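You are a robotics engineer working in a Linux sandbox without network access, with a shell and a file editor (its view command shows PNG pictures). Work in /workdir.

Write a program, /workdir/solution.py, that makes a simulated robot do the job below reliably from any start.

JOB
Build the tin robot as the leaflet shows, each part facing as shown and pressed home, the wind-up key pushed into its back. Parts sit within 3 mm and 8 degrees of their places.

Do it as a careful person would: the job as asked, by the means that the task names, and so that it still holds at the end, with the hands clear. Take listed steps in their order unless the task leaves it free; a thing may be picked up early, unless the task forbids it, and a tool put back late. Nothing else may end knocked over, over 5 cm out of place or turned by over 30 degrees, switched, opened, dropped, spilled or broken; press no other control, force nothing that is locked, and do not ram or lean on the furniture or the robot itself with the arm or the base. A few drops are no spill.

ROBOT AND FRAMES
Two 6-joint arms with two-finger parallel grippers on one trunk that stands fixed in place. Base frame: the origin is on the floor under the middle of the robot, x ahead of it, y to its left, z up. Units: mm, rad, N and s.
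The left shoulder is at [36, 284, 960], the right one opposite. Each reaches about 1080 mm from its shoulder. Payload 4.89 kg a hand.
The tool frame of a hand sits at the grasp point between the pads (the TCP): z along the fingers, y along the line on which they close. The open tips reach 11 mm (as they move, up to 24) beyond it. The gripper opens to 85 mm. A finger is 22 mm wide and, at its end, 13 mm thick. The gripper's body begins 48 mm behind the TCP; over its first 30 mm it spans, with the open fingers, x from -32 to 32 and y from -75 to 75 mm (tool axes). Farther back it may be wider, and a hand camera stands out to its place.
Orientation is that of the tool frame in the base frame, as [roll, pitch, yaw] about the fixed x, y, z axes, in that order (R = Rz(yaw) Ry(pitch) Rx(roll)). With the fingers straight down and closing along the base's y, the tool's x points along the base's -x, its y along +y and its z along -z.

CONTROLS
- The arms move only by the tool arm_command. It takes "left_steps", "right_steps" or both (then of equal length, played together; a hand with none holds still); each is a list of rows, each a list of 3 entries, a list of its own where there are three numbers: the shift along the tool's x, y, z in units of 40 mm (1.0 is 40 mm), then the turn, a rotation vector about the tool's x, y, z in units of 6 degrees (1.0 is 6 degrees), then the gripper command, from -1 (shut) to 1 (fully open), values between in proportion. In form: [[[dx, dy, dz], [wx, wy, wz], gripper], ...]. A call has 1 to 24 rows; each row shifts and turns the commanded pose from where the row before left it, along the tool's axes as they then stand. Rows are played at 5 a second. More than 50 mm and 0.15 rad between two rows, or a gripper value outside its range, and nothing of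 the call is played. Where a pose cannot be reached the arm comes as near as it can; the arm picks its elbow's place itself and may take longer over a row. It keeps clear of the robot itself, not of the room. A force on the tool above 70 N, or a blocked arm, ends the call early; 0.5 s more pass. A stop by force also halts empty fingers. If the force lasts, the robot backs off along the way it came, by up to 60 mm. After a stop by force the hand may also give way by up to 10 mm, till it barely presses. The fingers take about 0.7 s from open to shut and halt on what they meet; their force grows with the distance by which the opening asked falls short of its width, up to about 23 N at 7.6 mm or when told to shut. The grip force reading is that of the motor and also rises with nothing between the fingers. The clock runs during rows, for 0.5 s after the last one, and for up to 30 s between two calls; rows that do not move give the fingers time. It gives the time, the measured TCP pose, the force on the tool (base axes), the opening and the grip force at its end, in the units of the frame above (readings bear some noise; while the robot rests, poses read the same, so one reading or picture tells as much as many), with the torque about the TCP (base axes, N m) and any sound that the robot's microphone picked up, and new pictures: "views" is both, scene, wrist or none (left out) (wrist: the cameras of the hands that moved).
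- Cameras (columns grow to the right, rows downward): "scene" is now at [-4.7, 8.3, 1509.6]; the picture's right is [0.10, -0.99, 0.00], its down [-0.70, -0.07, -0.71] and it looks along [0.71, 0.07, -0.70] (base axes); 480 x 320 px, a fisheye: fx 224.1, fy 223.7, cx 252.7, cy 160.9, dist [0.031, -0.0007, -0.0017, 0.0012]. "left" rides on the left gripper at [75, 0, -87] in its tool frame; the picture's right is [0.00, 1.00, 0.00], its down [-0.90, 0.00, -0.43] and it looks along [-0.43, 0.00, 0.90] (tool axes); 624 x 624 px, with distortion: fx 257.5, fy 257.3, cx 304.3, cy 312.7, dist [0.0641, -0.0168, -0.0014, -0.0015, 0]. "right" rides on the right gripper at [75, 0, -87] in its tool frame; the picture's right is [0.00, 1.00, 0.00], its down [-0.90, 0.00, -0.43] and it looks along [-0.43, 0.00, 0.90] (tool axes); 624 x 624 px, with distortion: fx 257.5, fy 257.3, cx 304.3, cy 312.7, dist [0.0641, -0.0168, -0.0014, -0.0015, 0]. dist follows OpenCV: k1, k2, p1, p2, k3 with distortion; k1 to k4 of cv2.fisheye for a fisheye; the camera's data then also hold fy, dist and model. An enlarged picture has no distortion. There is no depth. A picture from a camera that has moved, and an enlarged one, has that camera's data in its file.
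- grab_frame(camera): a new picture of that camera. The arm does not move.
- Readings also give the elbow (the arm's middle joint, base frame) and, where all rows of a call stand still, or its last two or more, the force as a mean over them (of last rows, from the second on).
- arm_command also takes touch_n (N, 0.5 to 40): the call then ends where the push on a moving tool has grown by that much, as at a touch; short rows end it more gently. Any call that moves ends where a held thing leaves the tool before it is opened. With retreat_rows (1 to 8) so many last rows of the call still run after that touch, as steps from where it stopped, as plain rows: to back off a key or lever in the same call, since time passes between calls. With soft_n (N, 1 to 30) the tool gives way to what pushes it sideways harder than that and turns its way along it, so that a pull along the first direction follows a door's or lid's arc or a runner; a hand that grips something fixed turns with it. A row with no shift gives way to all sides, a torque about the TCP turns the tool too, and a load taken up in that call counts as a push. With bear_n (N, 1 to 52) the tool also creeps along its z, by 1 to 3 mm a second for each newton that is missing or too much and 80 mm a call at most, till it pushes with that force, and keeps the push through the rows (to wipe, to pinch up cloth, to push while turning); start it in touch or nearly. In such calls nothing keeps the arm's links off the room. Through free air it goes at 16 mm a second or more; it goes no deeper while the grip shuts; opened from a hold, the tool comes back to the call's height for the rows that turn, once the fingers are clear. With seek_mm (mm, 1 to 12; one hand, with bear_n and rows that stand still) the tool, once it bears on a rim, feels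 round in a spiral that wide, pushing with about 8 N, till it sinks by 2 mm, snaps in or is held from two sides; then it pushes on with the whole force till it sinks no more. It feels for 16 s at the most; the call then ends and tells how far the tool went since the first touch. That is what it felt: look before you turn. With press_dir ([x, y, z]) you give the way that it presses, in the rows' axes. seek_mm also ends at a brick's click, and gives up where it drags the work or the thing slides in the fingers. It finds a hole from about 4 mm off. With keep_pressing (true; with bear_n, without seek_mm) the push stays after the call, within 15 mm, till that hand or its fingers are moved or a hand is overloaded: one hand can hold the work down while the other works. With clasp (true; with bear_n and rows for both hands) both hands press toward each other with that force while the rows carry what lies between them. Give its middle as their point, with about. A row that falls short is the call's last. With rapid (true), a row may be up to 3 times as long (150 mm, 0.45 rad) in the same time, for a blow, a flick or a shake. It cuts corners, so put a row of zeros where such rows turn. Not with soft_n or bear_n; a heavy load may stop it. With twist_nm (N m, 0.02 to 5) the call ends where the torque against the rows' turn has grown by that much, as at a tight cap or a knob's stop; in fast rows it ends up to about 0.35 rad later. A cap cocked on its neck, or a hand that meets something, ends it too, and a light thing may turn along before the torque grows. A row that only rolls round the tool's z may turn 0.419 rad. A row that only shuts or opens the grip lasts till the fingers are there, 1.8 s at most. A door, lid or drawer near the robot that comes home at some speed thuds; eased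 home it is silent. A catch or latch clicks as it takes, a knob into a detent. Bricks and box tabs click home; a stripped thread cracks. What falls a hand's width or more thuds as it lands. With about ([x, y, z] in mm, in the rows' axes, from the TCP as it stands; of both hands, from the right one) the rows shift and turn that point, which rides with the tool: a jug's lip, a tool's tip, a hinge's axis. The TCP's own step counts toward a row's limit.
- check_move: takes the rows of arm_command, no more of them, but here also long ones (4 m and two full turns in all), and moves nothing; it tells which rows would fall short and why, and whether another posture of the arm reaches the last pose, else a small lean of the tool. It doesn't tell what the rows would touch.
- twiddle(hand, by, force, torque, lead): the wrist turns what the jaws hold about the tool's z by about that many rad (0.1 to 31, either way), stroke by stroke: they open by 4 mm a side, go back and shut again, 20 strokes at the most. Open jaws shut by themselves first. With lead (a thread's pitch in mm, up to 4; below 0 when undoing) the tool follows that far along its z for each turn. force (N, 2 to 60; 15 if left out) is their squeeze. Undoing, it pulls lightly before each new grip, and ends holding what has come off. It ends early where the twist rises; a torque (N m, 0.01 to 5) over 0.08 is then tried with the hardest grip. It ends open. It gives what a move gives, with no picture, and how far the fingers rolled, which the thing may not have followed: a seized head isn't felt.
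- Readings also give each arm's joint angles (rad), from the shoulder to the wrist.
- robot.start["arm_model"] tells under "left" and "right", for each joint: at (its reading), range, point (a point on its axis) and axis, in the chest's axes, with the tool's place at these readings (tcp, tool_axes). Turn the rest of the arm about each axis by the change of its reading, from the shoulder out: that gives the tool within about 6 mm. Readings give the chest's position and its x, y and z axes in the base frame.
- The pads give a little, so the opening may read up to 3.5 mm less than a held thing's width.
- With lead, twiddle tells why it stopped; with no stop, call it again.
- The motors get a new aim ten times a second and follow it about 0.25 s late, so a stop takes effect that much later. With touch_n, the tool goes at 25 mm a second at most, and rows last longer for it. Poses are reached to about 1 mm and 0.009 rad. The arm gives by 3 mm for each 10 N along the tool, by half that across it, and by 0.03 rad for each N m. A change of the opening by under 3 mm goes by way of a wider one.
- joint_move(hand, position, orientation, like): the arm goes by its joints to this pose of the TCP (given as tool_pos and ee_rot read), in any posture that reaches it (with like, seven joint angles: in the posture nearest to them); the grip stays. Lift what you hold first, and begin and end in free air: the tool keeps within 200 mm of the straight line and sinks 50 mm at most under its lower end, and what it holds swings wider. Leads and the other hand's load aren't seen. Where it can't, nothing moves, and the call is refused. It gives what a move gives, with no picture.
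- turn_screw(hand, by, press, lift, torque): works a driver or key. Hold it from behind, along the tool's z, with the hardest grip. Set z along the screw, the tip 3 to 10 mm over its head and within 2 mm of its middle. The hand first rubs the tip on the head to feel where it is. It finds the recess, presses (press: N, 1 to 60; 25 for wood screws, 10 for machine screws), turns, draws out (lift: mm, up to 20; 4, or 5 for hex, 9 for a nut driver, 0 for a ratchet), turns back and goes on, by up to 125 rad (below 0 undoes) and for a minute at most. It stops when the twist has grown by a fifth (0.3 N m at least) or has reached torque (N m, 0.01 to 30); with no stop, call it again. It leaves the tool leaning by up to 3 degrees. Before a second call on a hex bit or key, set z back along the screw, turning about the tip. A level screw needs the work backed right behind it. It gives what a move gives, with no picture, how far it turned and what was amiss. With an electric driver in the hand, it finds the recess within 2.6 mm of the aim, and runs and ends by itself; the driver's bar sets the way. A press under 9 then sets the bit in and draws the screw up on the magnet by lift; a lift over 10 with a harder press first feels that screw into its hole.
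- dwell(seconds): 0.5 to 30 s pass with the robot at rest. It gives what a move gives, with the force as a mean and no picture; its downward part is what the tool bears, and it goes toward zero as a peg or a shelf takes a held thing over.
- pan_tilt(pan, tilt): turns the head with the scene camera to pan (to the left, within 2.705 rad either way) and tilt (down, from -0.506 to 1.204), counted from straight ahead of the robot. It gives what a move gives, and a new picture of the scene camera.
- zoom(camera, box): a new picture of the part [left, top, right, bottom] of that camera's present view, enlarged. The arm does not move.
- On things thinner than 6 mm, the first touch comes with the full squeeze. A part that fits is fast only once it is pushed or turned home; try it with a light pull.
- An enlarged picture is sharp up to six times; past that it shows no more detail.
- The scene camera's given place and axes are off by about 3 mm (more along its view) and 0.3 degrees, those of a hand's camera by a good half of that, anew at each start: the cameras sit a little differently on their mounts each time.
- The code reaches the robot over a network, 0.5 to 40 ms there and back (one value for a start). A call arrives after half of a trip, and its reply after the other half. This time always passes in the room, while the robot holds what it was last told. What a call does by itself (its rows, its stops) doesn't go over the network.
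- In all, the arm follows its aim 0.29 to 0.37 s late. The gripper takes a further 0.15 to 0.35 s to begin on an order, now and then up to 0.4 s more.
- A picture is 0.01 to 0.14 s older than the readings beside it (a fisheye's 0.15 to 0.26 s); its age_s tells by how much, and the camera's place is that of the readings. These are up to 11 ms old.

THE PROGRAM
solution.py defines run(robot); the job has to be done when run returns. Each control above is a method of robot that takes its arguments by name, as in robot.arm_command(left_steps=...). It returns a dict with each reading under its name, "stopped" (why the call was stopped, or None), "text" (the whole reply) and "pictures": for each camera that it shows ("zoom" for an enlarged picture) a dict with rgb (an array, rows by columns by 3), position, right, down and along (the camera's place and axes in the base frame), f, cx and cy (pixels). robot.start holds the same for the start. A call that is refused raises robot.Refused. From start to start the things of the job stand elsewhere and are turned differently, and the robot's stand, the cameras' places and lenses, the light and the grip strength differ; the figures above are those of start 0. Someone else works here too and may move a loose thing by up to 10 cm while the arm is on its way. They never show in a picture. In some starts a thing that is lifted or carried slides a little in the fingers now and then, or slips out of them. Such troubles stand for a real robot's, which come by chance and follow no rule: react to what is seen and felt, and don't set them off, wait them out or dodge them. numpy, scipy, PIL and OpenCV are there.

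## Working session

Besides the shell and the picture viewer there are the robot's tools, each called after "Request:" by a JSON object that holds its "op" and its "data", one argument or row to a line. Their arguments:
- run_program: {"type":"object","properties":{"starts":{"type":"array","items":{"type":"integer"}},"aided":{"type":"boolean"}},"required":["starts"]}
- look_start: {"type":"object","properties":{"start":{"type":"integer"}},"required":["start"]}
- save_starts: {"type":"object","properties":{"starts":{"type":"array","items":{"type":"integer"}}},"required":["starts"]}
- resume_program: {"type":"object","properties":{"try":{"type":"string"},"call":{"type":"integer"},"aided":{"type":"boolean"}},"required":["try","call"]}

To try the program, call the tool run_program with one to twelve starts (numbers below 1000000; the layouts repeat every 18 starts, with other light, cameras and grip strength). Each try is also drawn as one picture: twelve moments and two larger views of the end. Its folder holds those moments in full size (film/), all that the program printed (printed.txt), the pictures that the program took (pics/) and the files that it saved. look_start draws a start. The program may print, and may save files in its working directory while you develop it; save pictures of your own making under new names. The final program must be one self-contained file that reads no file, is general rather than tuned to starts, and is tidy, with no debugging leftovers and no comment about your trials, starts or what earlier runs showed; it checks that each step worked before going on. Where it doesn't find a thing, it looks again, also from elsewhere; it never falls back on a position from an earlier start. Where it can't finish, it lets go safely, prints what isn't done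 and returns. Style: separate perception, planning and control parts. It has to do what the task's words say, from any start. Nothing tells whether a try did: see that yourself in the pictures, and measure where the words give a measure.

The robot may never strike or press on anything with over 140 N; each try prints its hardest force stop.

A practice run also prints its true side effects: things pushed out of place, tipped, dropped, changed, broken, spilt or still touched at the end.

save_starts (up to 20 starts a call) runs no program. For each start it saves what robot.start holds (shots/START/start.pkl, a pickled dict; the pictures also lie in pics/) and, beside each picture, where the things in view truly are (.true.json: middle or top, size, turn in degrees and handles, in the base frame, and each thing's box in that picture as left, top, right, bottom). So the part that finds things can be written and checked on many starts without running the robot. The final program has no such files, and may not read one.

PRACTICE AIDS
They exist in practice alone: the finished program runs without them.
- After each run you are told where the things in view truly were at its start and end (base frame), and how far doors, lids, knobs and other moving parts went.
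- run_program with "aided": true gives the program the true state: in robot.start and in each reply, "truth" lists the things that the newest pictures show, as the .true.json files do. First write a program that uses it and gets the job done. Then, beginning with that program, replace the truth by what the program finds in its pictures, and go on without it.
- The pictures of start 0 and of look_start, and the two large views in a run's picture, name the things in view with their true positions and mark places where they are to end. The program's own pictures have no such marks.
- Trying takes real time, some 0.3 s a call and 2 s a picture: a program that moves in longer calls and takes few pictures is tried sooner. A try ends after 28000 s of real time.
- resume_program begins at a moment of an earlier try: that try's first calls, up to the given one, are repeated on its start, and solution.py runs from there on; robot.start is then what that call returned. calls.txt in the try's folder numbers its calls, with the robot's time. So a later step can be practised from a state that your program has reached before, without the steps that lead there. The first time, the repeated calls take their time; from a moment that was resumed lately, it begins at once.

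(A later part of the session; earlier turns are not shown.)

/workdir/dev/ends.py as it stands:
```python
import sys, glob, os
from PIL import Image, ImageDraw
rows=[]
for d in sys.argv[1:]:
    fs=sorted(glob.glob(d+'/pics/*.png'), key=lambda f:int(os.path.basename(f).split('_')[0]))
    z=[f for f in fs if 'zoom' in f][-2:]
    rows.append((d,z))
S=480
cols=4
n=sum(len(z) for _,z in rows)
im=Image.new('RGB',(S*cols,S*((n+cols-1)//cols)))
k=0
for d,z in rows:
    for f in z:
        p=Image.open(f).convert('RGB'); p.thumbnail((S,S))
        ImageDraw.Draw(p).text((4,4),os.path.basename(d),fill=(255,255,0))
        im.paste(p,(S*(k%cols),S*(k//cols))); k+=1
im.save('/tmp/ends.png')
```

View /tmp/p.png

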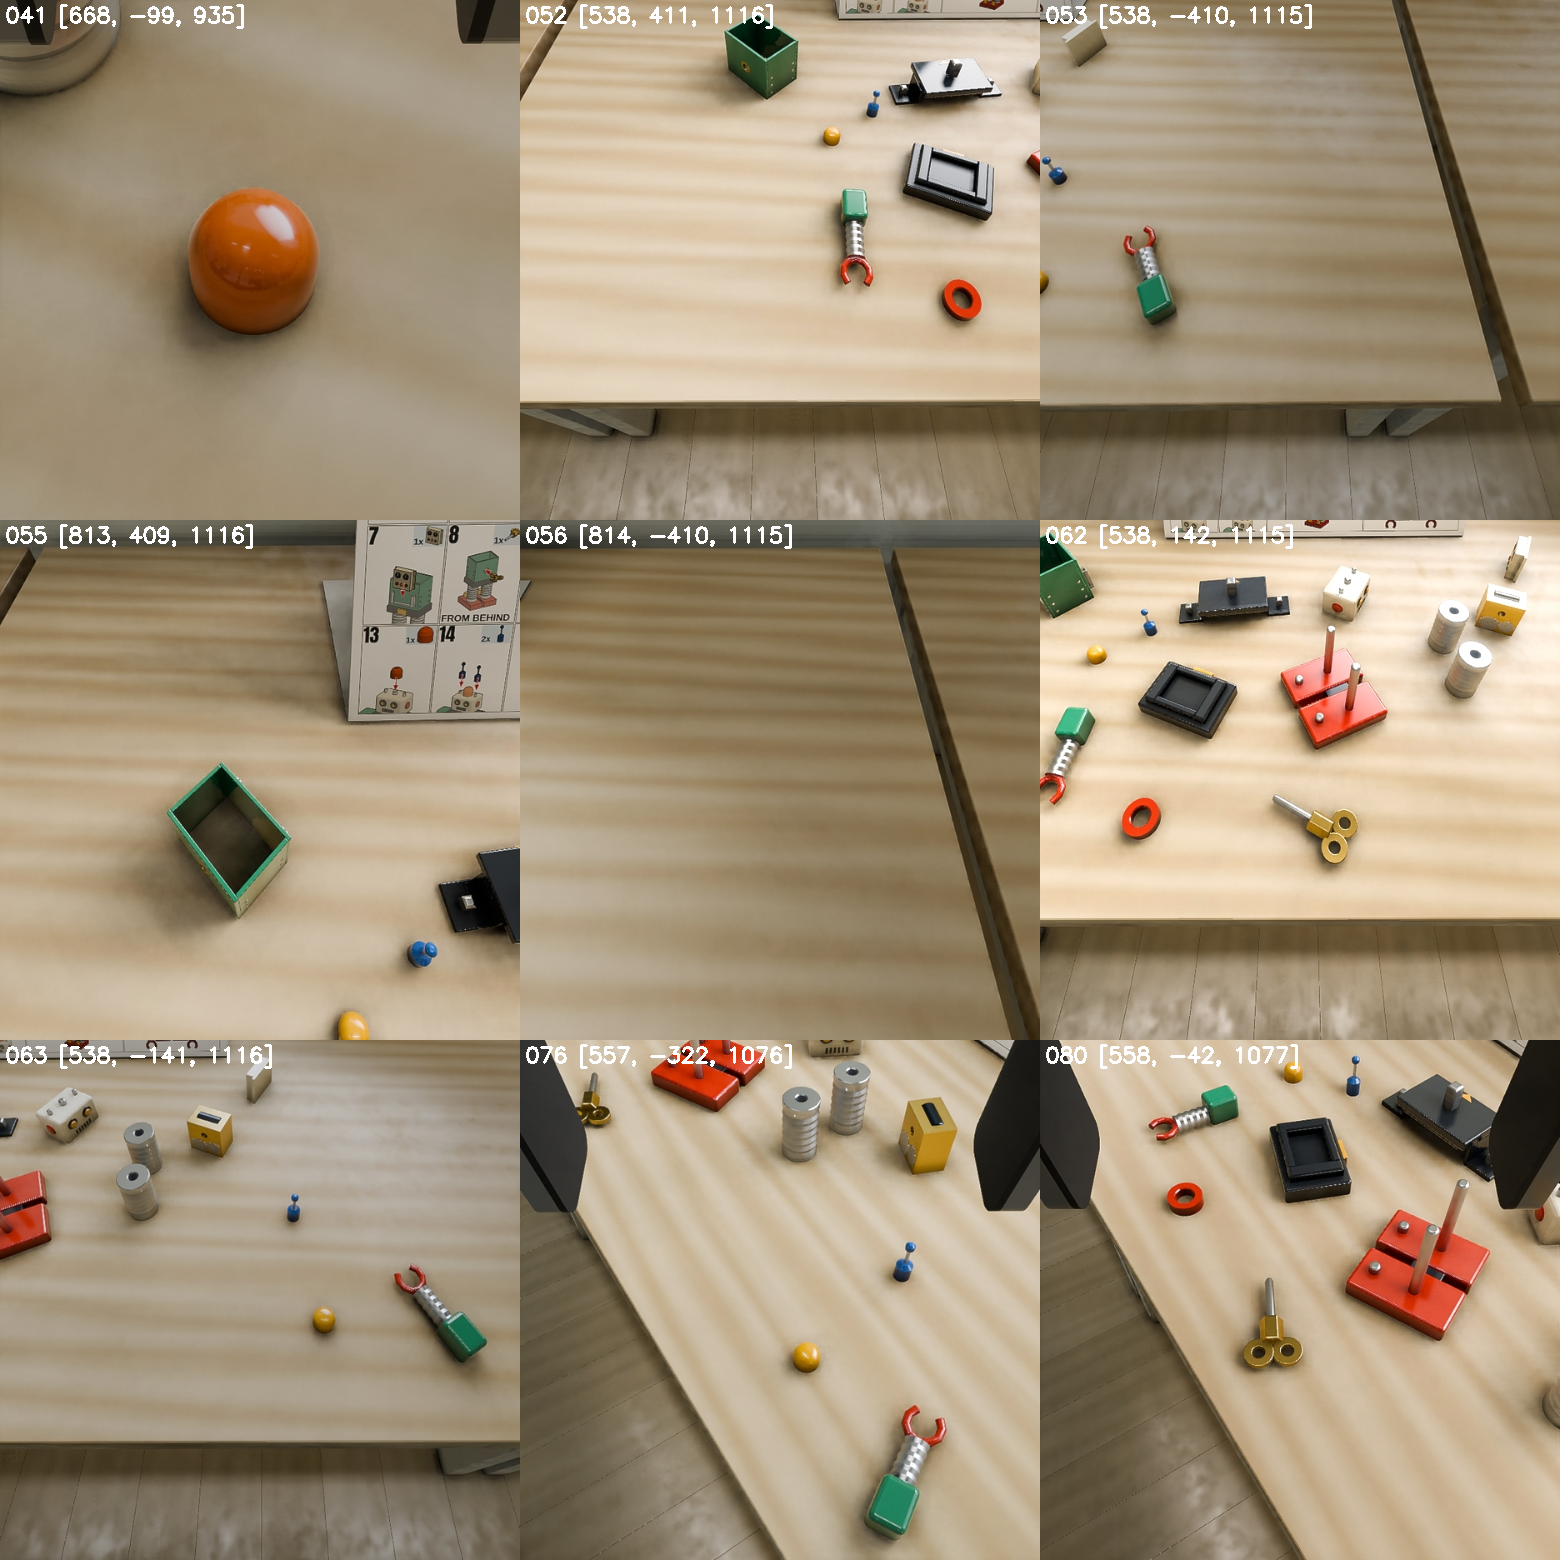

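```bash
cd /workdir && cat runs/0[2-4]*/printed.txt | grep -o "the [a-z]* slipped" | sort | uniq -c | sort -rn; for f in runs/02[6-7]*/trace.txt runs/03[2-9]*/trace.txt runs/04*/trace.txt; do awk -v f=$f '/ took /{t=$0; p=""} / put /{p=$0} /SLIP/{s=$0; want=1} want&&/ found /{split(f,a,"/"); print a[2], "|", substr(t,1,62), "|", substr(p,14,40), "|", s, "|", substr($0,1,130); want=0}' $f; done | sed 's/  */ /g' | cut -c1-260; cat dev/droptest.py
```

```text
     12 the leg slipped
     11 the aerial slipped
     10 the hip slipped
     10 the arm slipped
      7 the lamp slipped
      5 the yoke slipped
      5 the feet slipped
      5 the chest slipped
      5 the beacon slipped
      4 the panel slipped
      3 the motor slipped
      3 the head slipped
      2 the key slipped
      1 the collar slipped
027_start1 | [272 c110] took leg 926.1,-250.2,-167 right w 28.4 (30.0) ti | | [275 c111] SLIP leg w 0.3 [771. -61.4 899.2] | [313 c129] found leg 860.1,-171.2,129 
027_start1 | [615 c266] took arm 877.2,266.4,91 left w 28.1 (27.8) tilt 0 | | [618 c267] SLIP arm w 0.0 [ 837.6 244. 1000.5] | [662 c285] found arm 816.8,309.5,-11 
027_start2 | [595 c263] took arm 731.4,-349.2,81 right w 27.7 (27.8) tilt | | [597 c264] SLIP arm w 0.1 [ 708.5 -348. 906.7] | [640 c282] found arm 725.6,-375.6,179 up[ 1. -0. -0.] 
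027_start3 | [420 c173] took hip 768.7,308.9,-171 left w 56.7 (57.0) tilt | | [423 c174] SLIP hip w 0.0 [749.8 164.4 899.1] | [470 c198] found collar 836.2,57.5,-130; hip 774.7,176.6,-96 up[-0. -0. -1.] 
027_start4 | [434 c186] took panel 806.0,-401.4,32 right w 40.1 (40.2) ti | | [437 c187] SLIP panel w 0.1 [ 771.4 -288.1 999.4] | [472 c205] found panel 801.6,-367.2,21 
032_start11 | [217 c100] took leg 799.7,270.3,-3 left w 30.0 (30.0) tilt 0 | | [222 c101] SLIP leg w 0.0 [753.5 117.5 887.7] | [260 c124] found leg 761.3,187.8,125 
032_start11 | [413 c184] took hip 801.3,449.6,-0 left w 56.6 (57.0) tilt 0 | | [415 c185] SLIP hip w 0.0 [781.4 374.7 842.8] | [486 c212] found hip 808.6,450.0,-6 
032_start11 | [765 c355] took arm 800.1,359.9,90 left w 28.0 (27.8) tilt 0 | | [770 c356] SLIP arm w 0.2 [766.3 253.3 999.3] | [809 c379] found arm 795.9,311.1,71 
032_start13 | [289 c132] took leg 710.8,269.9,0 left w 29.6 (30.0) tilt 0 | | [295 c133] SLIP leg w 0.0 [785.6 12.5 886.5] | [335 c157] found leg 851.1,35.9,140 
032_start13 | [375 c162] took leg 851.0,36.0,-10 left w 29.6 (30.0) tilt 0 | | [379 c163] SLIP leg w 0.1 [840.3 16.4 875.2] | [420 c187] found leg 844.8,24.4,134 
032_start13 | [526 c223] took motor 846.4,-310.7,-168 right w 27.8 (27.8) | | [530 c224] SLIP motor w 0.0 [782.2 -84.5 884.9] | [573 c247] found motor 820.0,-131.8,-100 up[ 0. -1. 0.] 
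032_start13 | [935 c396] took arm 770.4,-239.5,89 right w 27.8 (27.8) tilt | | [943 c398] SLIP arm w 0.1 [ 693.8 -140. 927.4] | [985 c421] found arm 667.9,-138.3,-101 
032_start13 | [1022 c427] took arm 667.5,-138.2,-101 right w 28.0 (27.8) t | | [1024 c428] SLIP arm w 0.0 [ 694.4 -143.1 864.5] | [1063 c451] found arm 679.4,-143.6,-133 
033_start14 | [657 c321] took beacon 769.7,-240.5,-180 right w 19.6 (19.8) | | [662 c322] SLIP beacon w 0.0 [ 702.8 -167.9 856.6] | [693 c341] found beacon 709.0,-165.2,147 up[-0. 1. -0.] 
033_start16 | [442 c195] took chest 856.3,302.9,-38 left w 49.9 (50.0) til | | [446 c196] SLIP chest w 0.0 [904.7 214.4 883.9] | [522 c221] found chest 896.9,266.2,-71 
033_start16 | [671 c289] took yoke 905.6,14.3,-125 left w 9.6 (10.4) tilt | put yoke 860.0,120.0,-90 tilt 15 | [673 c290] SLIP yoke w 0.0 [893.4 28.1 884.2] | [723 c315] found yoke 879.5,37.9,-125 up[-0. 0.9 0.4] 
036_start1 | [556 c267] took arm 657.1,-324.3,-0 right w 28.0 (27.8) tilt | | [561 c268] SLIP arm w 0.1 [ 664. -216.3 999.3] | [596 c290] found arm 608.8,-24.1,51 up[ 0. 0.2 -1. ] 
036_start1 | [873 c407] took head 787.2,-84.0,111 right w 40.0 (39.6) til | | [882 c409] SLIP head w 0.1 [724.9 9.1 965.2] | [924 c432] found head 797.8,-67.5,-67 up[ 0. -1. -0.] 
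037_start8 | [298 c142] took hip 633.6,222.2,84 left w 56.6 (57.0) tilt 0 | | [304 c143] SLIP hip w 0.0 [672.5 223.8 844.3] | [367 c169] found hip 662.9,224.0,-19 
037_start8 | [604 c285] took yoke 877.9,254.7,100 left w 9.9 (10.4) tilt | | [606 c286] SLIP yoke w 0.1 [879.5 232.4 877.4] | [672 c311] found yoke 877.5,254.8,100 
042_start18 | [586 c285] took arm 963.0,-284.1,58 right w 28.0 (27.8) tilt | | [588 c286] SLIP arm w 0.0 [ 937.8 -271.6 862.2] | [623 c307] found arm 963.6,-283.6,57 
042_start27 | [95 c43] took key 663.4,64.6,104 right w 37.2 (38.8) tilt 30 | t key 740.0,-150.0,90 tilt 30 | [101 c44] SLIP key w 0.1 [ 711.4 -149.6 848.8] | [138 c67] found key 754.4,-149.0,92 
042_start33 | [118 c56] took aerial 680.9,-94.9,-96 right w 12.7 (12.0) ti | ut aerial 770.0,-180.0,180 tilt 0 | [126 c58] SLIP aerial w 0.0 [ 765.8 -180.3 813.7] | [155 c80] found aerial 955.5,-220.1,39 up[ 0. 1. -0.] 
042_start33 | [808 c410] took aerial 955.7,-220.1,39 up[ 0. 1. -0.] right | put aerial 710.0,-210.0,39 up[ 0. 1. -0 | [814 c411] SLIP aerial w 0.0 [ 711.9 -209.1 848.5] | [842 c430] found aerial 686.1,-176.6,-145 up[-0. 1. -0.] 
044_start22 | [319 c143] took hip 652.2,274.8,19 left w 56.7 (57.0) tilt 0 | | [322 c144] SLIP hip w 0.0 [718.1 169.7 845.8] | [394 c170] found hip 680.1,228.3,-5 
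044_start22 | [1085 c507] took aerial 661.4,-356.7,-6 right w 12.3 (12.0) | put aerial 740.0,-210.0,-6 tilt 0 | [1090 c508] SLIP aerial w 2.0 [ 765. -176.2 977.6] | [1149 c539] found aerial 655.4,134.0,50; aerial 675.9,-228.3,-110 up[-0. 1. 0.] 
045_start2 | [470 c220] took key 845.8,-120.9,-176 right w 37.1 (38.8) ti | put key 800.0,-120.0,90 tilt 0 | [477 c222] SLIP key w 0.0 [ 775.1 -119.8 816.2] | [578 c264] found key 706.5,-161.0,-113; arm 733.1,-300.2,67; aerial 705.1,-190.9,8 up[ 0. 1. -0.] 
# targeted recovery test: KINDS are dropped in turn from HEIGHT with a random lean, then made ready again
import random as _rnd
_R = _rnd.Random(SEED)
def _drop(self, kind):
    w = self.world; step = STEPS[PARTS.index(kind)]
    for _ in range(5):
        parts = self.loose(kind)
        opts = [(c, t, g) for t in parts for c, g in w.fitting_grasps(t, step)]
        if opts and all(t.upright for t in parts): break
        self.make_handier(parts[-1])
    else: raise Trouble('not ready')
    return opts
def _work(self, mistrust):
    if self.world:
        for hand in self.hands.values(): self.set_free(hand)
    self.look_around(); w = self.world
    if w.site is None: w.choose_site()
    while KINDS:
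        if KINDS[0].startswith('nudge:'):
            self._n += 1; self.nudge(self.loose(KINDS.pop(0)[6:])[0]); continue
        kind = KINDS[0]; opts = _drop(self, kind); say('READY', kind)
        if self._dropped:
            KINDS.pop(0); self._dropped = False; self._n += 1; continue
        _, t, g = min(opts, key=lambda o: o[0]); hand = self.take(t, g)
        poses = next(p for p in w.free_spots(t, np.eye(4)) if p[0][1, 3] * hand.sign > 0); tool = shift(z=82 + _R.uniform(0, HEIGHT)) @ min((p @ g.grip for p in poses), key=lambda p: strain(hand.name, p) or 99)
        self.go(hand, tool, True)
        for _ in range(30):
            lean = tool @ turn(**{_R.choice('xy'): _R.choice((-1, 1)) * _R.uniform(0.5, 1.1)})
            if strain(hand.name, lean) is not None and clearance(hand.name, lean, hand.carried, w.obstacles()) > 15: break
        hand.play(between(hand.tool, lean)); hand.load = None; hand.fingers(hand.width + 25); say('DROPPED', kind)
        hand.play(between(hand.tool, tool)); self._dropped = True; self.look_around()
Builder.work = _work; Builder._dropped = False; Builder._n = 0
Builder.built = property(lambda s: s._n)
```

```bash
cd /workdir && python3 dev/ends.py runs/046_start30 runs/046_start31 runs/046_start34 runs/046_start35
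```

```text
(no output)
```

View /tmp/ends.png

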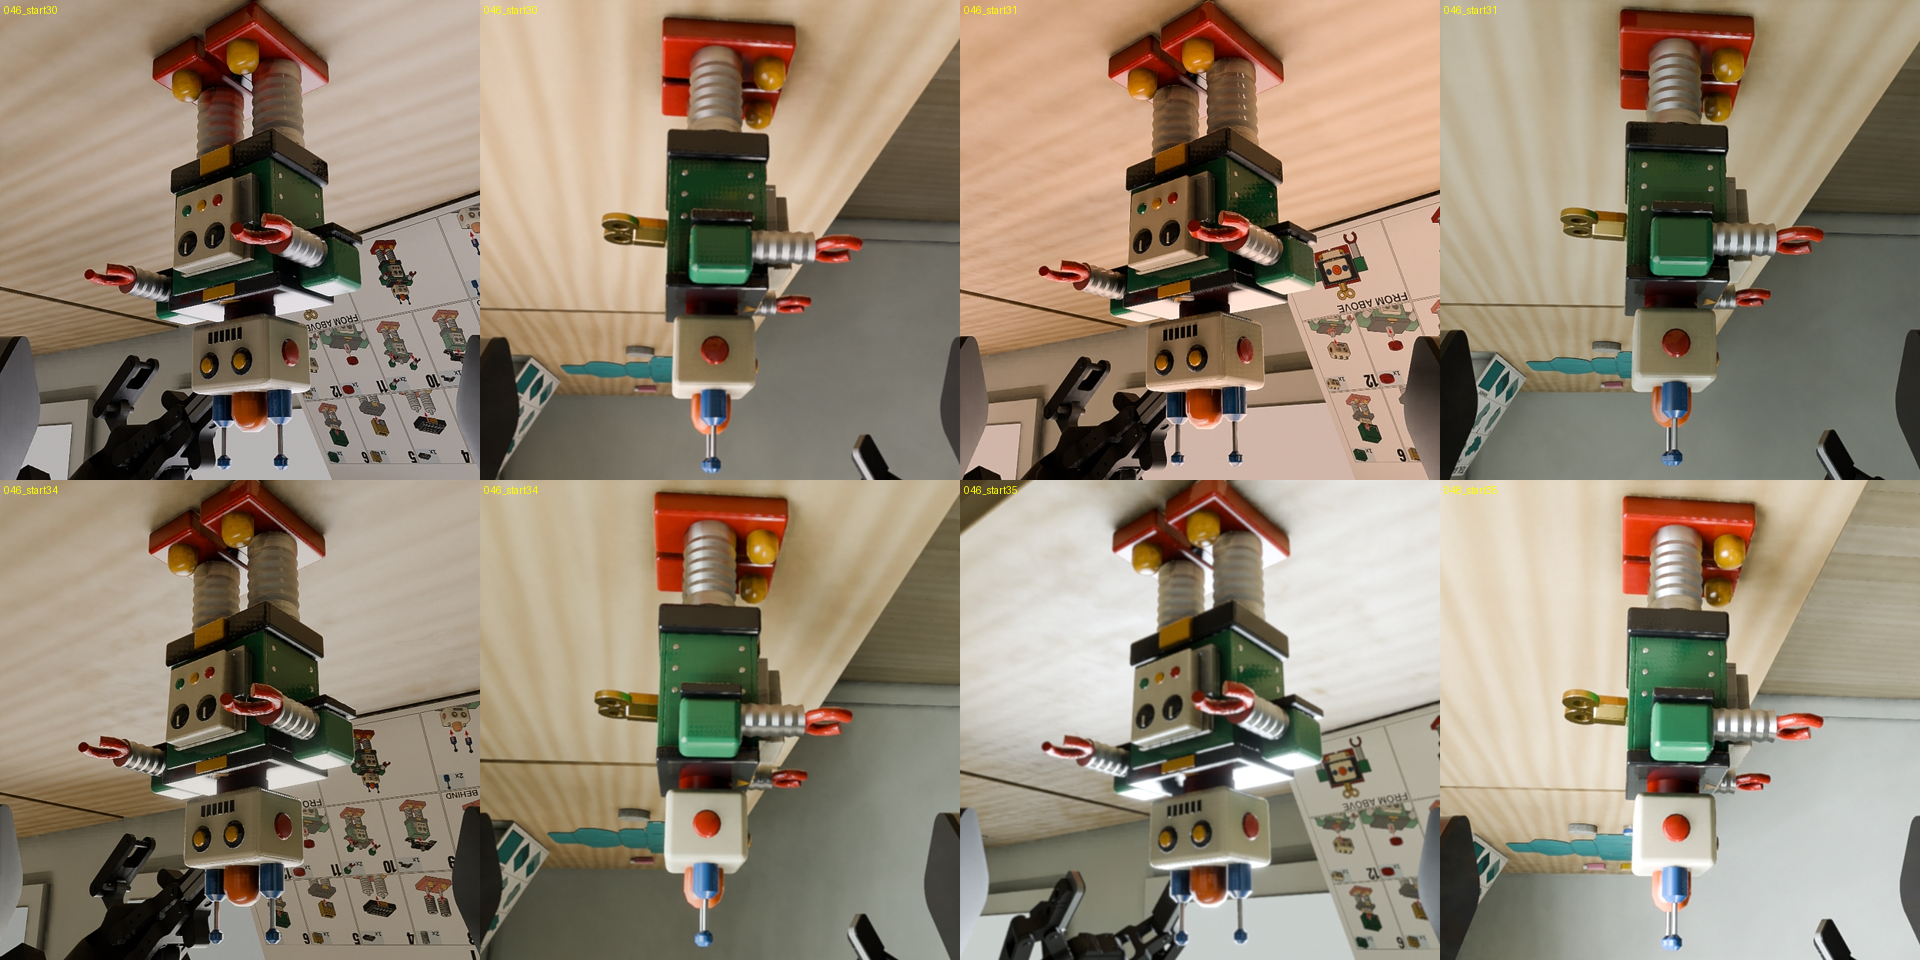

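Request:
{"op": "run_program", "data": {
  "starts": [36,37,38,39,40]
}}

```text
start 36: the program ran to its end; ended at 857 s after 414 calls; force stops 0; side effects: none; picture: runs/047_start36/film.png
truly, at the start (base frame, mm): robot foot unit middle [818.0, -50.0, 781.0], turned 47.0 degrees; ribbed leg middle [708.0, 6.0, 767.0], turned 41.0 degrees; ribbed leg middle [702.0, -110.0, 767.0], turned 178.0 degrees; clockwork motor middle [674.0, -205.0, 762.0], turned 41.0 degrees; dial panel middle [748.0, -269.0, 761.0], turned -76.0 degrees; wind-up key middle [869.0, -268.0, 747.0], turned -54.0 degrees; neck collar middle [916.0, 71.0, 744.0], turned -17.0 degrees; toe lamp middle [686.0, 268.0, 747.0], turned 19.0 degrees; toe lamp middle [952.0, -361.0, 747.0], turned 169.0 degrees; hip block middle [718.0, 115.0, 752.0], turned 106.0 degrees; chest shell middle [832.0, 89.0, 771.0], turned 32.0 degrees; shoulder yoke middle [955.0, 179.0, 765.0], turned -108.0 degrees; claw arm middle [763.0, 250.0, 752.0], turned -99.0 degrees; claw arm middle [963.0, -284.0, 752.0], turned 58.0 degrees; robot head middle [791.0, -153.0, 761.0], turned 63.0 degrees; aerial middle [811.0, 301.0, 758.0], turned -80.0 degrees
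truly, at the end (base frame, mm): robot foot unit middle [729.0, 1.0, 781.0], turned -90.0 degrees; ribbed leg middle [736.0, -20.0, 783.0], turned -6.0 degrees; ribbed leg middle [735.0, 24.0, 783.0], turned -98.0 degrees; clockwork motor middle [735.0, 2.0, 848.0], turned 90.0 degrees; dial panel middle [702.0, 1.0, 859.0], turned -90.0 degrees; wind-up key middle [761.0, 1.0, 855.0], turned -92.0 degrees; neck collar middle [735.0, 1.0, 901.0], turned -104.0 degrees; toe lamp middle [704.0, 23.0, 763.0], turned 11.0 degrees; toe lamp middle [704.0, -21.0, 763.0], turned 176.0 degrees; hip block middle [734.0, 1.0, 822.0], turned -90.0 degrees; chest shell middle [732.0, 1.0, 857.0], turned -90.0 degrees; shoulder yoke middle [735.0, 1.0, 892.0], turned -89.0 degrees; claw arm middle [709.0, 53.0, 884.0], turned -90.0 degrees; claw arm middle [710.0, -51.0, 884.0], turned -90.0 degrees; robot head middle [735.0, 1.0, 927.0], turned -90.0 degrees; head beacon middle [735.0, 1.0, 951.0], turned -13.0 degrees
Not fitted: nothing.
Fitted, but in doubt: nothing.
Catches not heard to hold: 0.

start 37: the program ran to its end; ended at 903 s after 432 calls; force stops 0; side effects: none; picture: runs/047_start37/film.png
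truly, at the start (base frame, mm): robot foot unit middle [622.0, 63.0, 781.0], turned -31.0 degrees; ribbed leg middle [793.0, 254.0, 767.0], turned -172.0 degrees; ribbed leg middle [927.0, -250.0, 767.0], turned 156.0 degrees; clockwork motor middle [868.0, -473.0, 762.0], turned 150.0 degrees; dial panel middle [939.0, -122.0, 761.0], turned 79.0 degrees; wind-up key middle [668.0, -223.0, 747.0], turned -16.0 degrees; neck collar middle [656.0, -39.0, 744.0], turned 80.0 degrees; toe lamp middle [694.0, -88.0, 747.0], turned -74.0 degrees; toe lamp middle [735.0, -148.0, 747.0], turned 42.0 degrees; hip block middle [666.0, 238.0, 752.0], turned -47.0 degrees; chest shell middle [615.0, 357.0, 771.0], turned 133.0 degrees; shoulder yoke middle [837.0, 94.0, 765.0], turned -101.0 degrees; claw arm middle [878.0, 267.0, 752.0], turned 91.0 degrees; claw arm middle [658.0, -324.0, 752.0], turned -1.0 degrees; robot head middle [787.0, -84.0, 761.0], turned 111.0 degrees; head beacon middle [611.0, -406.0, 749.0], turned 25.0 degrees
truly, at the end (base frame, mm): robot foot unit middle [678.0, 61.0, 781.0], turned -90.0 degrees; ribbed leg middle [684.0, 82.0, 783.0], turned 96.0 degrees; ribbed leg middle [684.0, 39.0, 783.0], turned -104.0 degrees; dial panel middle [651.0, 61.0, 859.0], turned -91.0 degrees; wind-up key middle [710.0, 60.0, 855.0], turned -93.0 degrees; neck collar middle [684.0, 60.0, 901.0], turned 136.0 degrees; toe lamp middle [653.0, 83.0, 763.0], turned -38.0 degrees; toe lamp middle [653.0, 39.0, 763.0], turned 19.0 degrees; hip block middle [682.0, 61.0, 822.0], turned -91.0 degrees; chest shell middle [681.0, 61.0, 857.0], turned -91.0 degrees; shoulder yoke middle [684.0, 61.0, 892.0], turned -91.0 degrees; claw arm middle [657.0,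 9.0, 884.0], turned -91.0 degrees; claw arm middle [659.0, 113.0, 884.0], turned -91.0 degrees; robot head middle [684.0, 61.0, 927.0], turned -91.0 degrees; head beacon middle [684.0, 61.0, 951.0], turned 142.0 degrees; aerial middle [684.0, 42.0, 960.0], turned 97.0 degrees
Trouble: the feet is not where it should be.
Not fitted: nothing.
Fitted, but in doubt: nothing.
Catches not heard to hold: 0.

start 38: the program ran to its end; ended at 989 s after 465 calls; force stops 0; side effects: none; picture: runs/047_start38/film.png
truly, at the start (base frame, mm): robot foot unit middle [896.0, -233.0, 781.0], turned -20.0 degrees; ribbed leg middle [751.0, -288.0, 767.0], turned 125.0 degrees; ribbed leg middle [766.0, -129.0, 767.0], turned -84.0 degrees; clockwork motor middle [699.0, -78.0, 762.0], turned -96.0 degrees; dial panel middle [1012.0, -387.0, 761.0], turned 152.0 degrees; wind-up key middle [846.0, -121.0, 747.0], turned -176.0 degrees; neck collar middle [878.0, 85.0, 744.0], turned 121.0 degrees; toe lamp middle [965.0, 119.0, 747.0], turned 170.0 degrees; toe lamp middle [820.0, -454.0, 747.0], turned -40.0 degrees; hip block middle [701.0, 81.0, 752.0], turned 120.0 degrees; chest shell middle [802.0, 211.0, 771.0], turned 102.0 degrees; shoulder yoke middle [980.0, -96.0, 765.0], turned -89.0 degrees; claw arm middle [965.0, 223.0, 752.0], turned 136.0 degrees; claw arm middle [732.0, -349.0, 752.0], turned 81.0 degrees; robot head middle [849.0, -12.0, 761.0], turned 169.0 degrees; head beacon middle [758.0, -184.0, 749.0], turned -63.0 degrees
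truly, at the end (base frame, mm): robot foot unit middle [730.0, 60.0, 781.0], turned -91.0 degrees; ribbed leg middle [737.0, 82.0, 783.0], turned -144.0 degrees; ribbed leg middle [736.0, 37.0, 783.0], turned -1.0 degrees; clockwork motor middle [736.0, 59.0, 848.0], turned -92.0 degrees; dial panel middle [703.0, 60.0, 859.0], turned -91.0 degrees; wind-up key middle [762.0, 58.0, 855.0], turned -94.0 degrees; neck collar middle [736.0, 60.0, 901.0], turned 59.0 degrees; toe lamp middle [705.0, 38.0, 763.0], turned 167.0 degrees; toe lamp middle [705.0, 82.0, 763.0], turned -41.0 degrees; hip block middle [735.0, 60.0, 822.0], turned -91.0 degrees; chest shell middle [733.0, 60.0, 857.0], turned -91.0 degrees; shoulder yoke middle [736.0, 60.0, 892.0], turned -91.0 degrees; claw arm middle [709.0, 8.0, 884.0], turned -91.0 degrees; claw arm middle [711.0, 112.0, 884.0], turned -91.0 degrees; robot head middle [736.0, 60.0, 927.0], turned -91.0 degrees; head beacon middle [736.0, 60.0, 951.0], turned 63.0 degrees
Trouble: the fingers did not find the motor.
Not fitted: nothing.
Fitted, but in doubt: nothing.
Catches not heard to hold: 0.

start 39: the program ran to its end; ended at 894 s after 443 calls; force stops 0; side effects: none; picture: runs/047_start39/film.png
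truly, at the start (base frame, mm): robot foot unit middle [826.0, 58.0, 781.0], turned -175.0 degrees; ribbed leg middle [713.0, 500.0, 767.0], turned 170.0 degrees; ribbed leg middle [966.0, -239.0, 767.0], turned 0.0 degrees; clockwork motor middle [762.0, -152.0, 762.0], turned -35.0 degrees; dial panel middle [690.0, -149.0, 761.0], turned -87.0 degrees; wind-up key middle [710.0, -290.0, 747.0], turned -26.0 degrees; neck collar middle [780.0, 179.0, 744.0], turned -61.0 degrees; toe lamp middle [878.0, -62.0, 747.0], turned -45.0 degrees; toe lamp middle [780.0, 127.0, 747.0], turned 156.0 degrees; hip block middle [768.0, 309.0, 752.0], turned -171.0 degrees; chest shell middle [897.0, 201.0, 771.0], turned 9.0 degrees; shoulder yoke middle [705.0, 65.0, 765.0], turned -77.0 degrees; claw arm middle [874.0, 451.0, 752.0], turned -76.0 degrees; claw arm middle [951.0, -109.0, 752.0], turned -149.0 degrees; robot head middle [796.0, -60.0, 761.0], turned -179.0 degrees; head beacon middle [933.0, 63.0, 749.0], turned -43.0 degrees
truly, at the end (base frame, mm): robot foot unit middle [730.0, 2.0, 781.0], turned -90.0 degrees; ribbed leg middle [736.0, 24.0, 783.0], turned 50.0 degrees; ribbed leg middle [737.0, -20.0, 783.0], turned 100.0 degrees; clockwork motor middle [736.0, 2.0, 848.0], turned 91.0 degrees; dial panel middle [703.0, 2.0, 859.0], turned -90.0 degrees; wind-up key middle [762.0, 3.0, 855.0], turned -90.0 degrees; neck collar middle [736.0, 2.0, 901.0], turned -156.0 degrees; toe lamp middle [705.0, 24.0, 763.0], turned -55.0 degrees; toe lamp middle [705.0, -20.0, 763.0], turned -141.0 degrees; hip block middle [735.0, 2.0, 822.0], turned -90.0 degrees; chest shell middle [733.0, 2.0, 857.0], turned -90.0 degrees; shoulder yoke middle [736.0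, 2.0, 892.0], turned -90.0 degrees; claw arm middle [710.0, 54.0, 884.0], turned -90.0 degrees; claw arm middle [710.0, -51.0, 884.0], turned -89.0 degrees; robot head middle [736.0, 2.0, 927.0], turned -89.0 degrees; head beacon middle [736.0, 2.0, 951.0], turned -105.0 degrees
Not fitted: nothing.
Fitted, but in doubt: nothing.
Catches not heard to hold: 0.

start 40: the program ran to its end; ended at 792 s after 395 calls; force stops 0; side effects: none; picture: runs/047_start40/film.png
truly, at the start (base frame, mm): robot foot unit middle [807.0, 95.0, 781.0], turned -117.0 degrees; ribbed leg middle [646.0, 64.0, 767.0], turned 155.0 degrees; ribbed leg middle [727.0, -177.0, 767.0], turned 163.0 degrees; clockwork motor middle [921.0, -375.0, 762.0], turned 162.0 degrees; dial panel middle [806.0, -402.0, 761.0], turned 32.0 degrees; wind-up key middle [825.0, -27.0, 747.0], turned 98.0 degrees; neck collar middle [699.0, -46.0, 744.0], turned 30.0 degrees; toe lamp middle [664.0, -255.0, 747.0], turned 60.0 degrees; toe lamp middle [698.0, 65.0, 747.0], turned -120.0 degrees; hip block middle [653.0, 276.0, 752.0], turned 19.0 degrees; chest shell middle [815.0, 225.0, 771.0], turned -143.0 degrees; shoulder yoke middle [923.0, 42.0, 765.0], turned -99.0 degrees; claw arm middle [924.0, 194.0, 752.0], turned 93.0 degrees; claw arm middle [855.0, -293.0, 752.0], turned -113.0 degrees; robot head middle [618.0, -50.0, 761.0], turned 176.0 degrees; head beacon middle [898.0, -238.0, 749.0], turned 95.0 degrees
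truly, at the end (base frame, mm): robot foot unit middle [731.0, -44.0, 781.0], turned -90.0 degrees; ribbed leg middle [737.0, -22.0, 783.0], turned -144.0 degrees; ribbed leg middle [737.0, -66.0, 783.0], turned -128.0 degrees; dial panel middle [704.0, -44.0, 859.0], turned -90.0 degrees; wind-up key middle [763.0, -44.0, 855.0], turned -89.0 degrees; neck collar middle [737.0, -44.0, 901.0], turned 24.0 degrees; toe lamp middle [706.0, -21.0, 763.0], turned 48.0 degrees; toe lamp middle [706.0, -65.0, 763.0], turned -97.0 degrees; hip block middle [735.0, -44.0, 822.0], turned -90.0 degrees; chest shell middle [733.0, -44.0, 857.0], turned -90.0 degrees; shoulder yoke middle [737.0, -44.0, 892.0], turned -90.0 degrees; claw arm middle [710.0, -95.0, 884.0], turned -90.0 degrees; claw arm middle [711.0, 9.0, 884.0], turned -90.0 degrees; robot head middle [737.0, -44.0, 927.0], turned -91.0 degrees; head beacon middle [737.0, -44.0, 951.0], turned 170.0 degrees; aerial middle [736.0, -62.0, 960.0], turned 111.0 degrees
Not fitted: nothing.
Fitted, but in doubt: nothing.
Catches not heard to hold: 0.
```

```bash
cd /workdir && python3 dev/ends.py runs/047_start3[6-9] runs/047_start40; cmp solution.py dev/solution_046.py && echo final-is-plain
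```

```text
final-is-plain
```

View /tmp/ends.png

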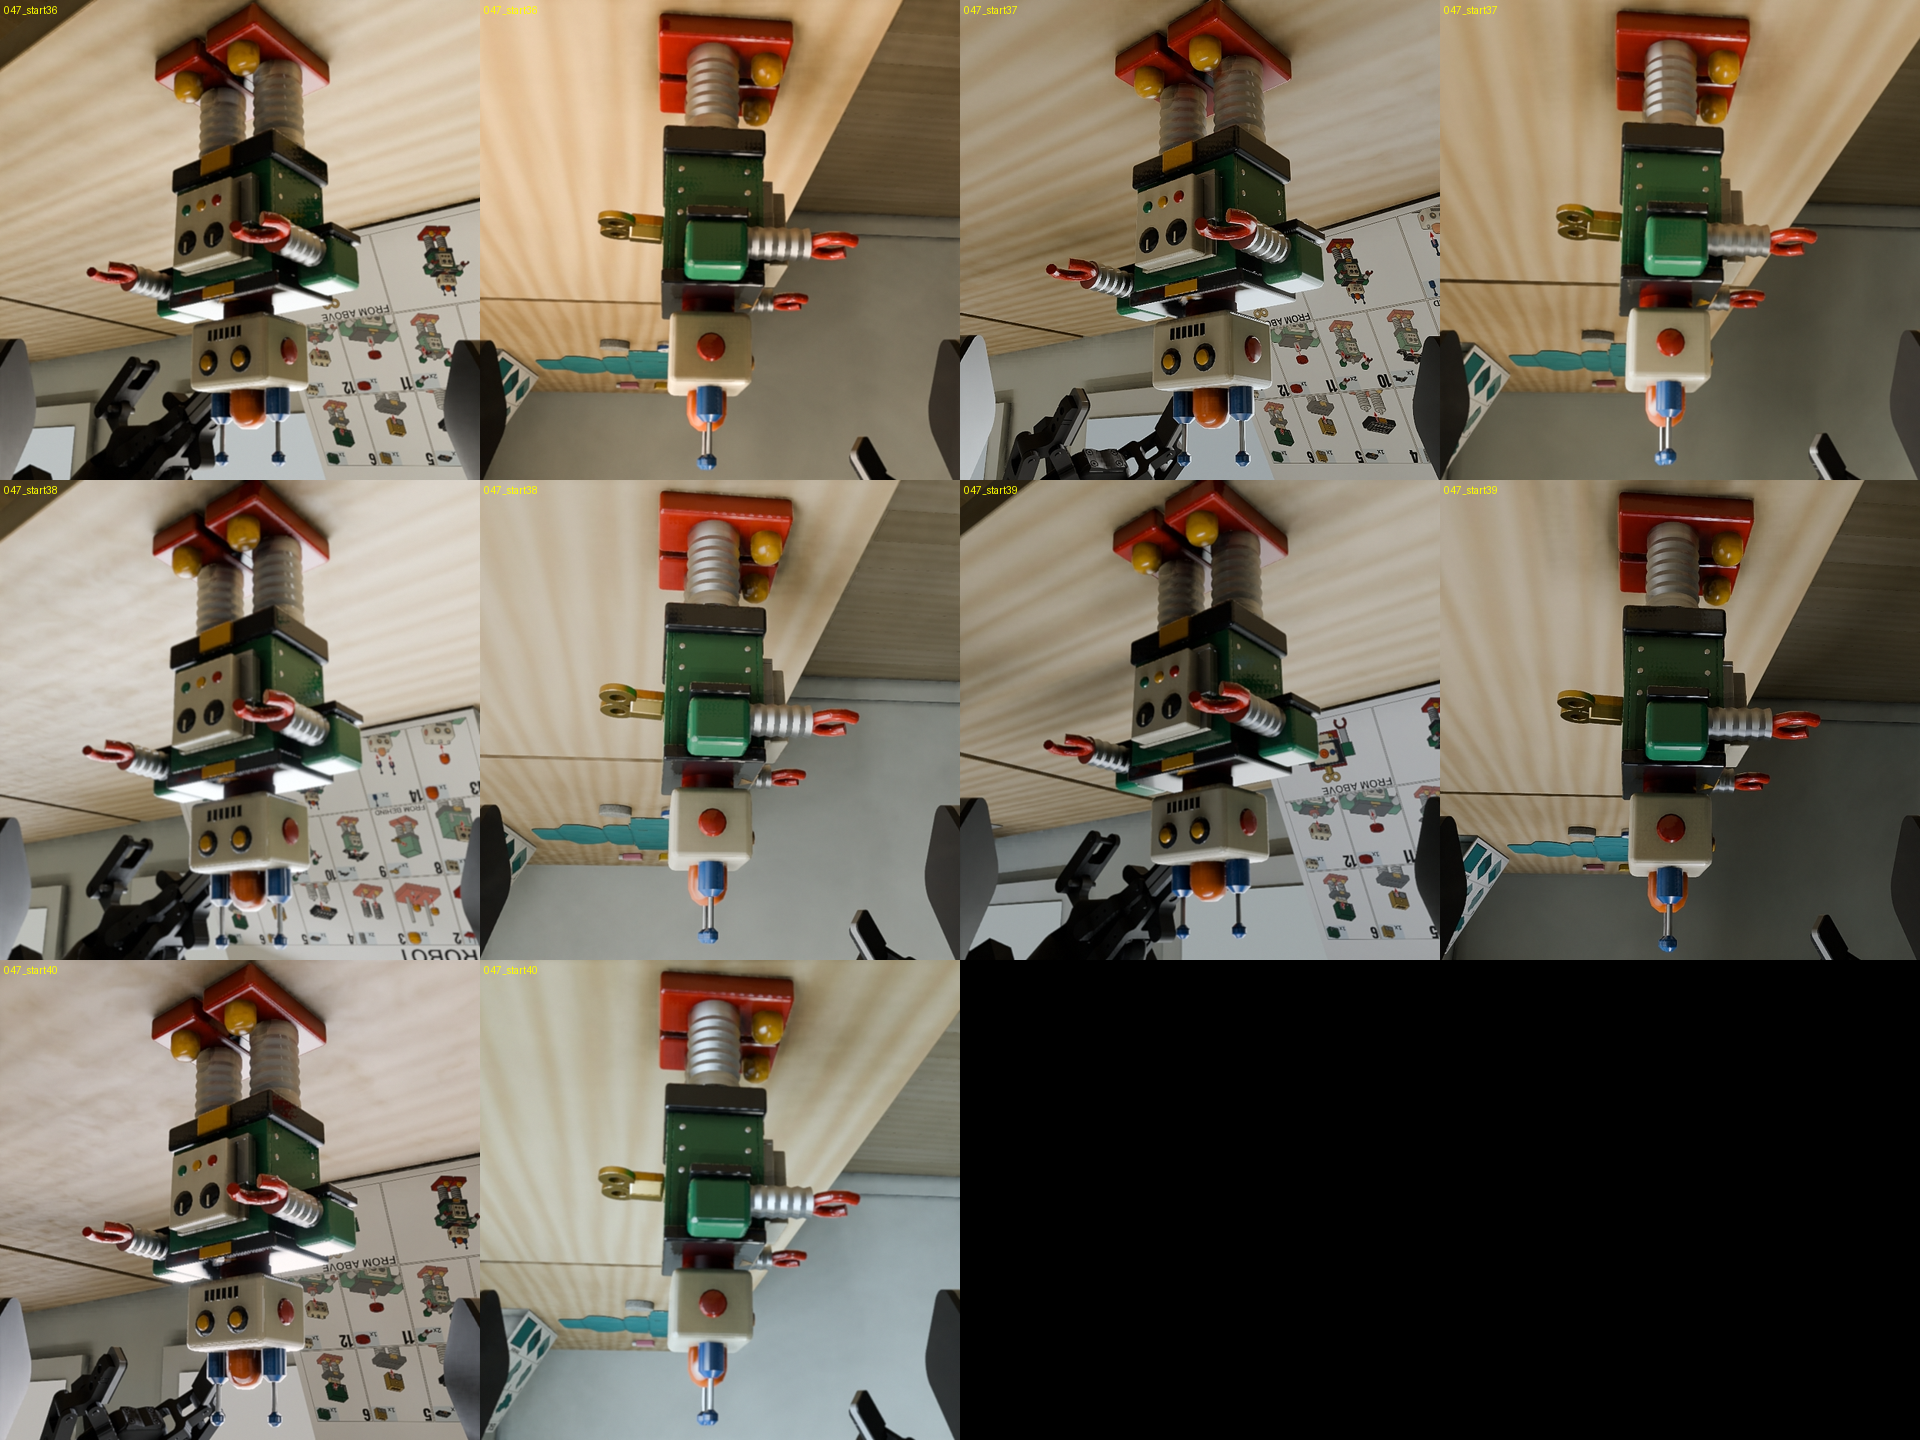

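```bash
cd /workdir && head -32 solution.py && grep -n "open(\|pickle\|truth\|imread\|imwrite\|np.load\|np.save\|sleep" solution.py; echo "--- comments"; grep -n "^\s*#" solution.py; echo "--- prints"; grep -n "print(" solution.py; python3 -m py_compile solution.py && cmp solution.py runs/047_start40/solution.py && cmp solution.py runs/046_start30/solution.py && echo "same file as in all ten tries"
```

```text
"""Build the tin robot of the leaflet with two arms.

Sections: geometry and part shapes, perception, planning, control, and the job.
Lengths are in mm and angles in rad; poses are 4 x 4 matrices. In a part's own
frame z points up from its underside and its front faces -y.
"""
import collections
import contextlib
import functools
import heapq
import itertools
import re

import cv2
import numpy as np
from scipy.ndimage import maximum_filter, minimum_filter1d, uniform_filter, uniform_filter1d
from scipy.spatial import ConvexHull
from scipy.spatial.transform import Rotation

TABLE_Z = 740.0
HANDS = ('left', 'right')
OPEN = 85.0
inv = np.linalg.inv
norm = np.linalg.norm


# ----------------------------------------------------------------- geometry

def shift(x=0.0, y=0.0, z=0.0):
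    pose = np.eye(4)
    pose[:3, 3] = x, y, z
    return pose
--- comments
27:# ----------------------------------------------------------------- geometry
200:# -------------------------------------------------------------- part shapes
385:# --------------------------------------------------------------- perception
609:# For parts that are much alike in front and behind: a golden mark on one face, and the plain surface beside it.
910:# ----------------------------------------------------------------- planning
1095:# The grip for fitting a part: its closing axis, the width there, the height of the fingertips, and its place.
1105:# A step: the part's seat in the frame of the feet, how deep it goes in, the most force (N) to use
1106:# on its catch (none if it has no catch), and the side from which it comes.
1131:# A grasp: pose is the part's pose, turned by its symmetry, and grip the tool's pose in that frame.
1429:# ------------------------------------------------------------------ control
1592:# ---------------------------------------------------------------------- job
1852:            # Only the chest's rim, seen from above, tells well where the hole lies sideways.
2146:            # A part that slipped may have fallen into its seat.
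--- prints
2242:                    print(f'Trouble: {trouble}.')
2249:            print(f'Not fitted: {", ".join(PARTS[self.built:]) or "nothing"}.')
2250:            print(f'Fitted, but in doubt: {", ".join(PARTS[k] for k in sorted(self.doubts)) or "nothing"}.')
2251:            print(f'Catches not heard to hold: {self.unlatched(self.built)}.')
same file as in all ten tries
```

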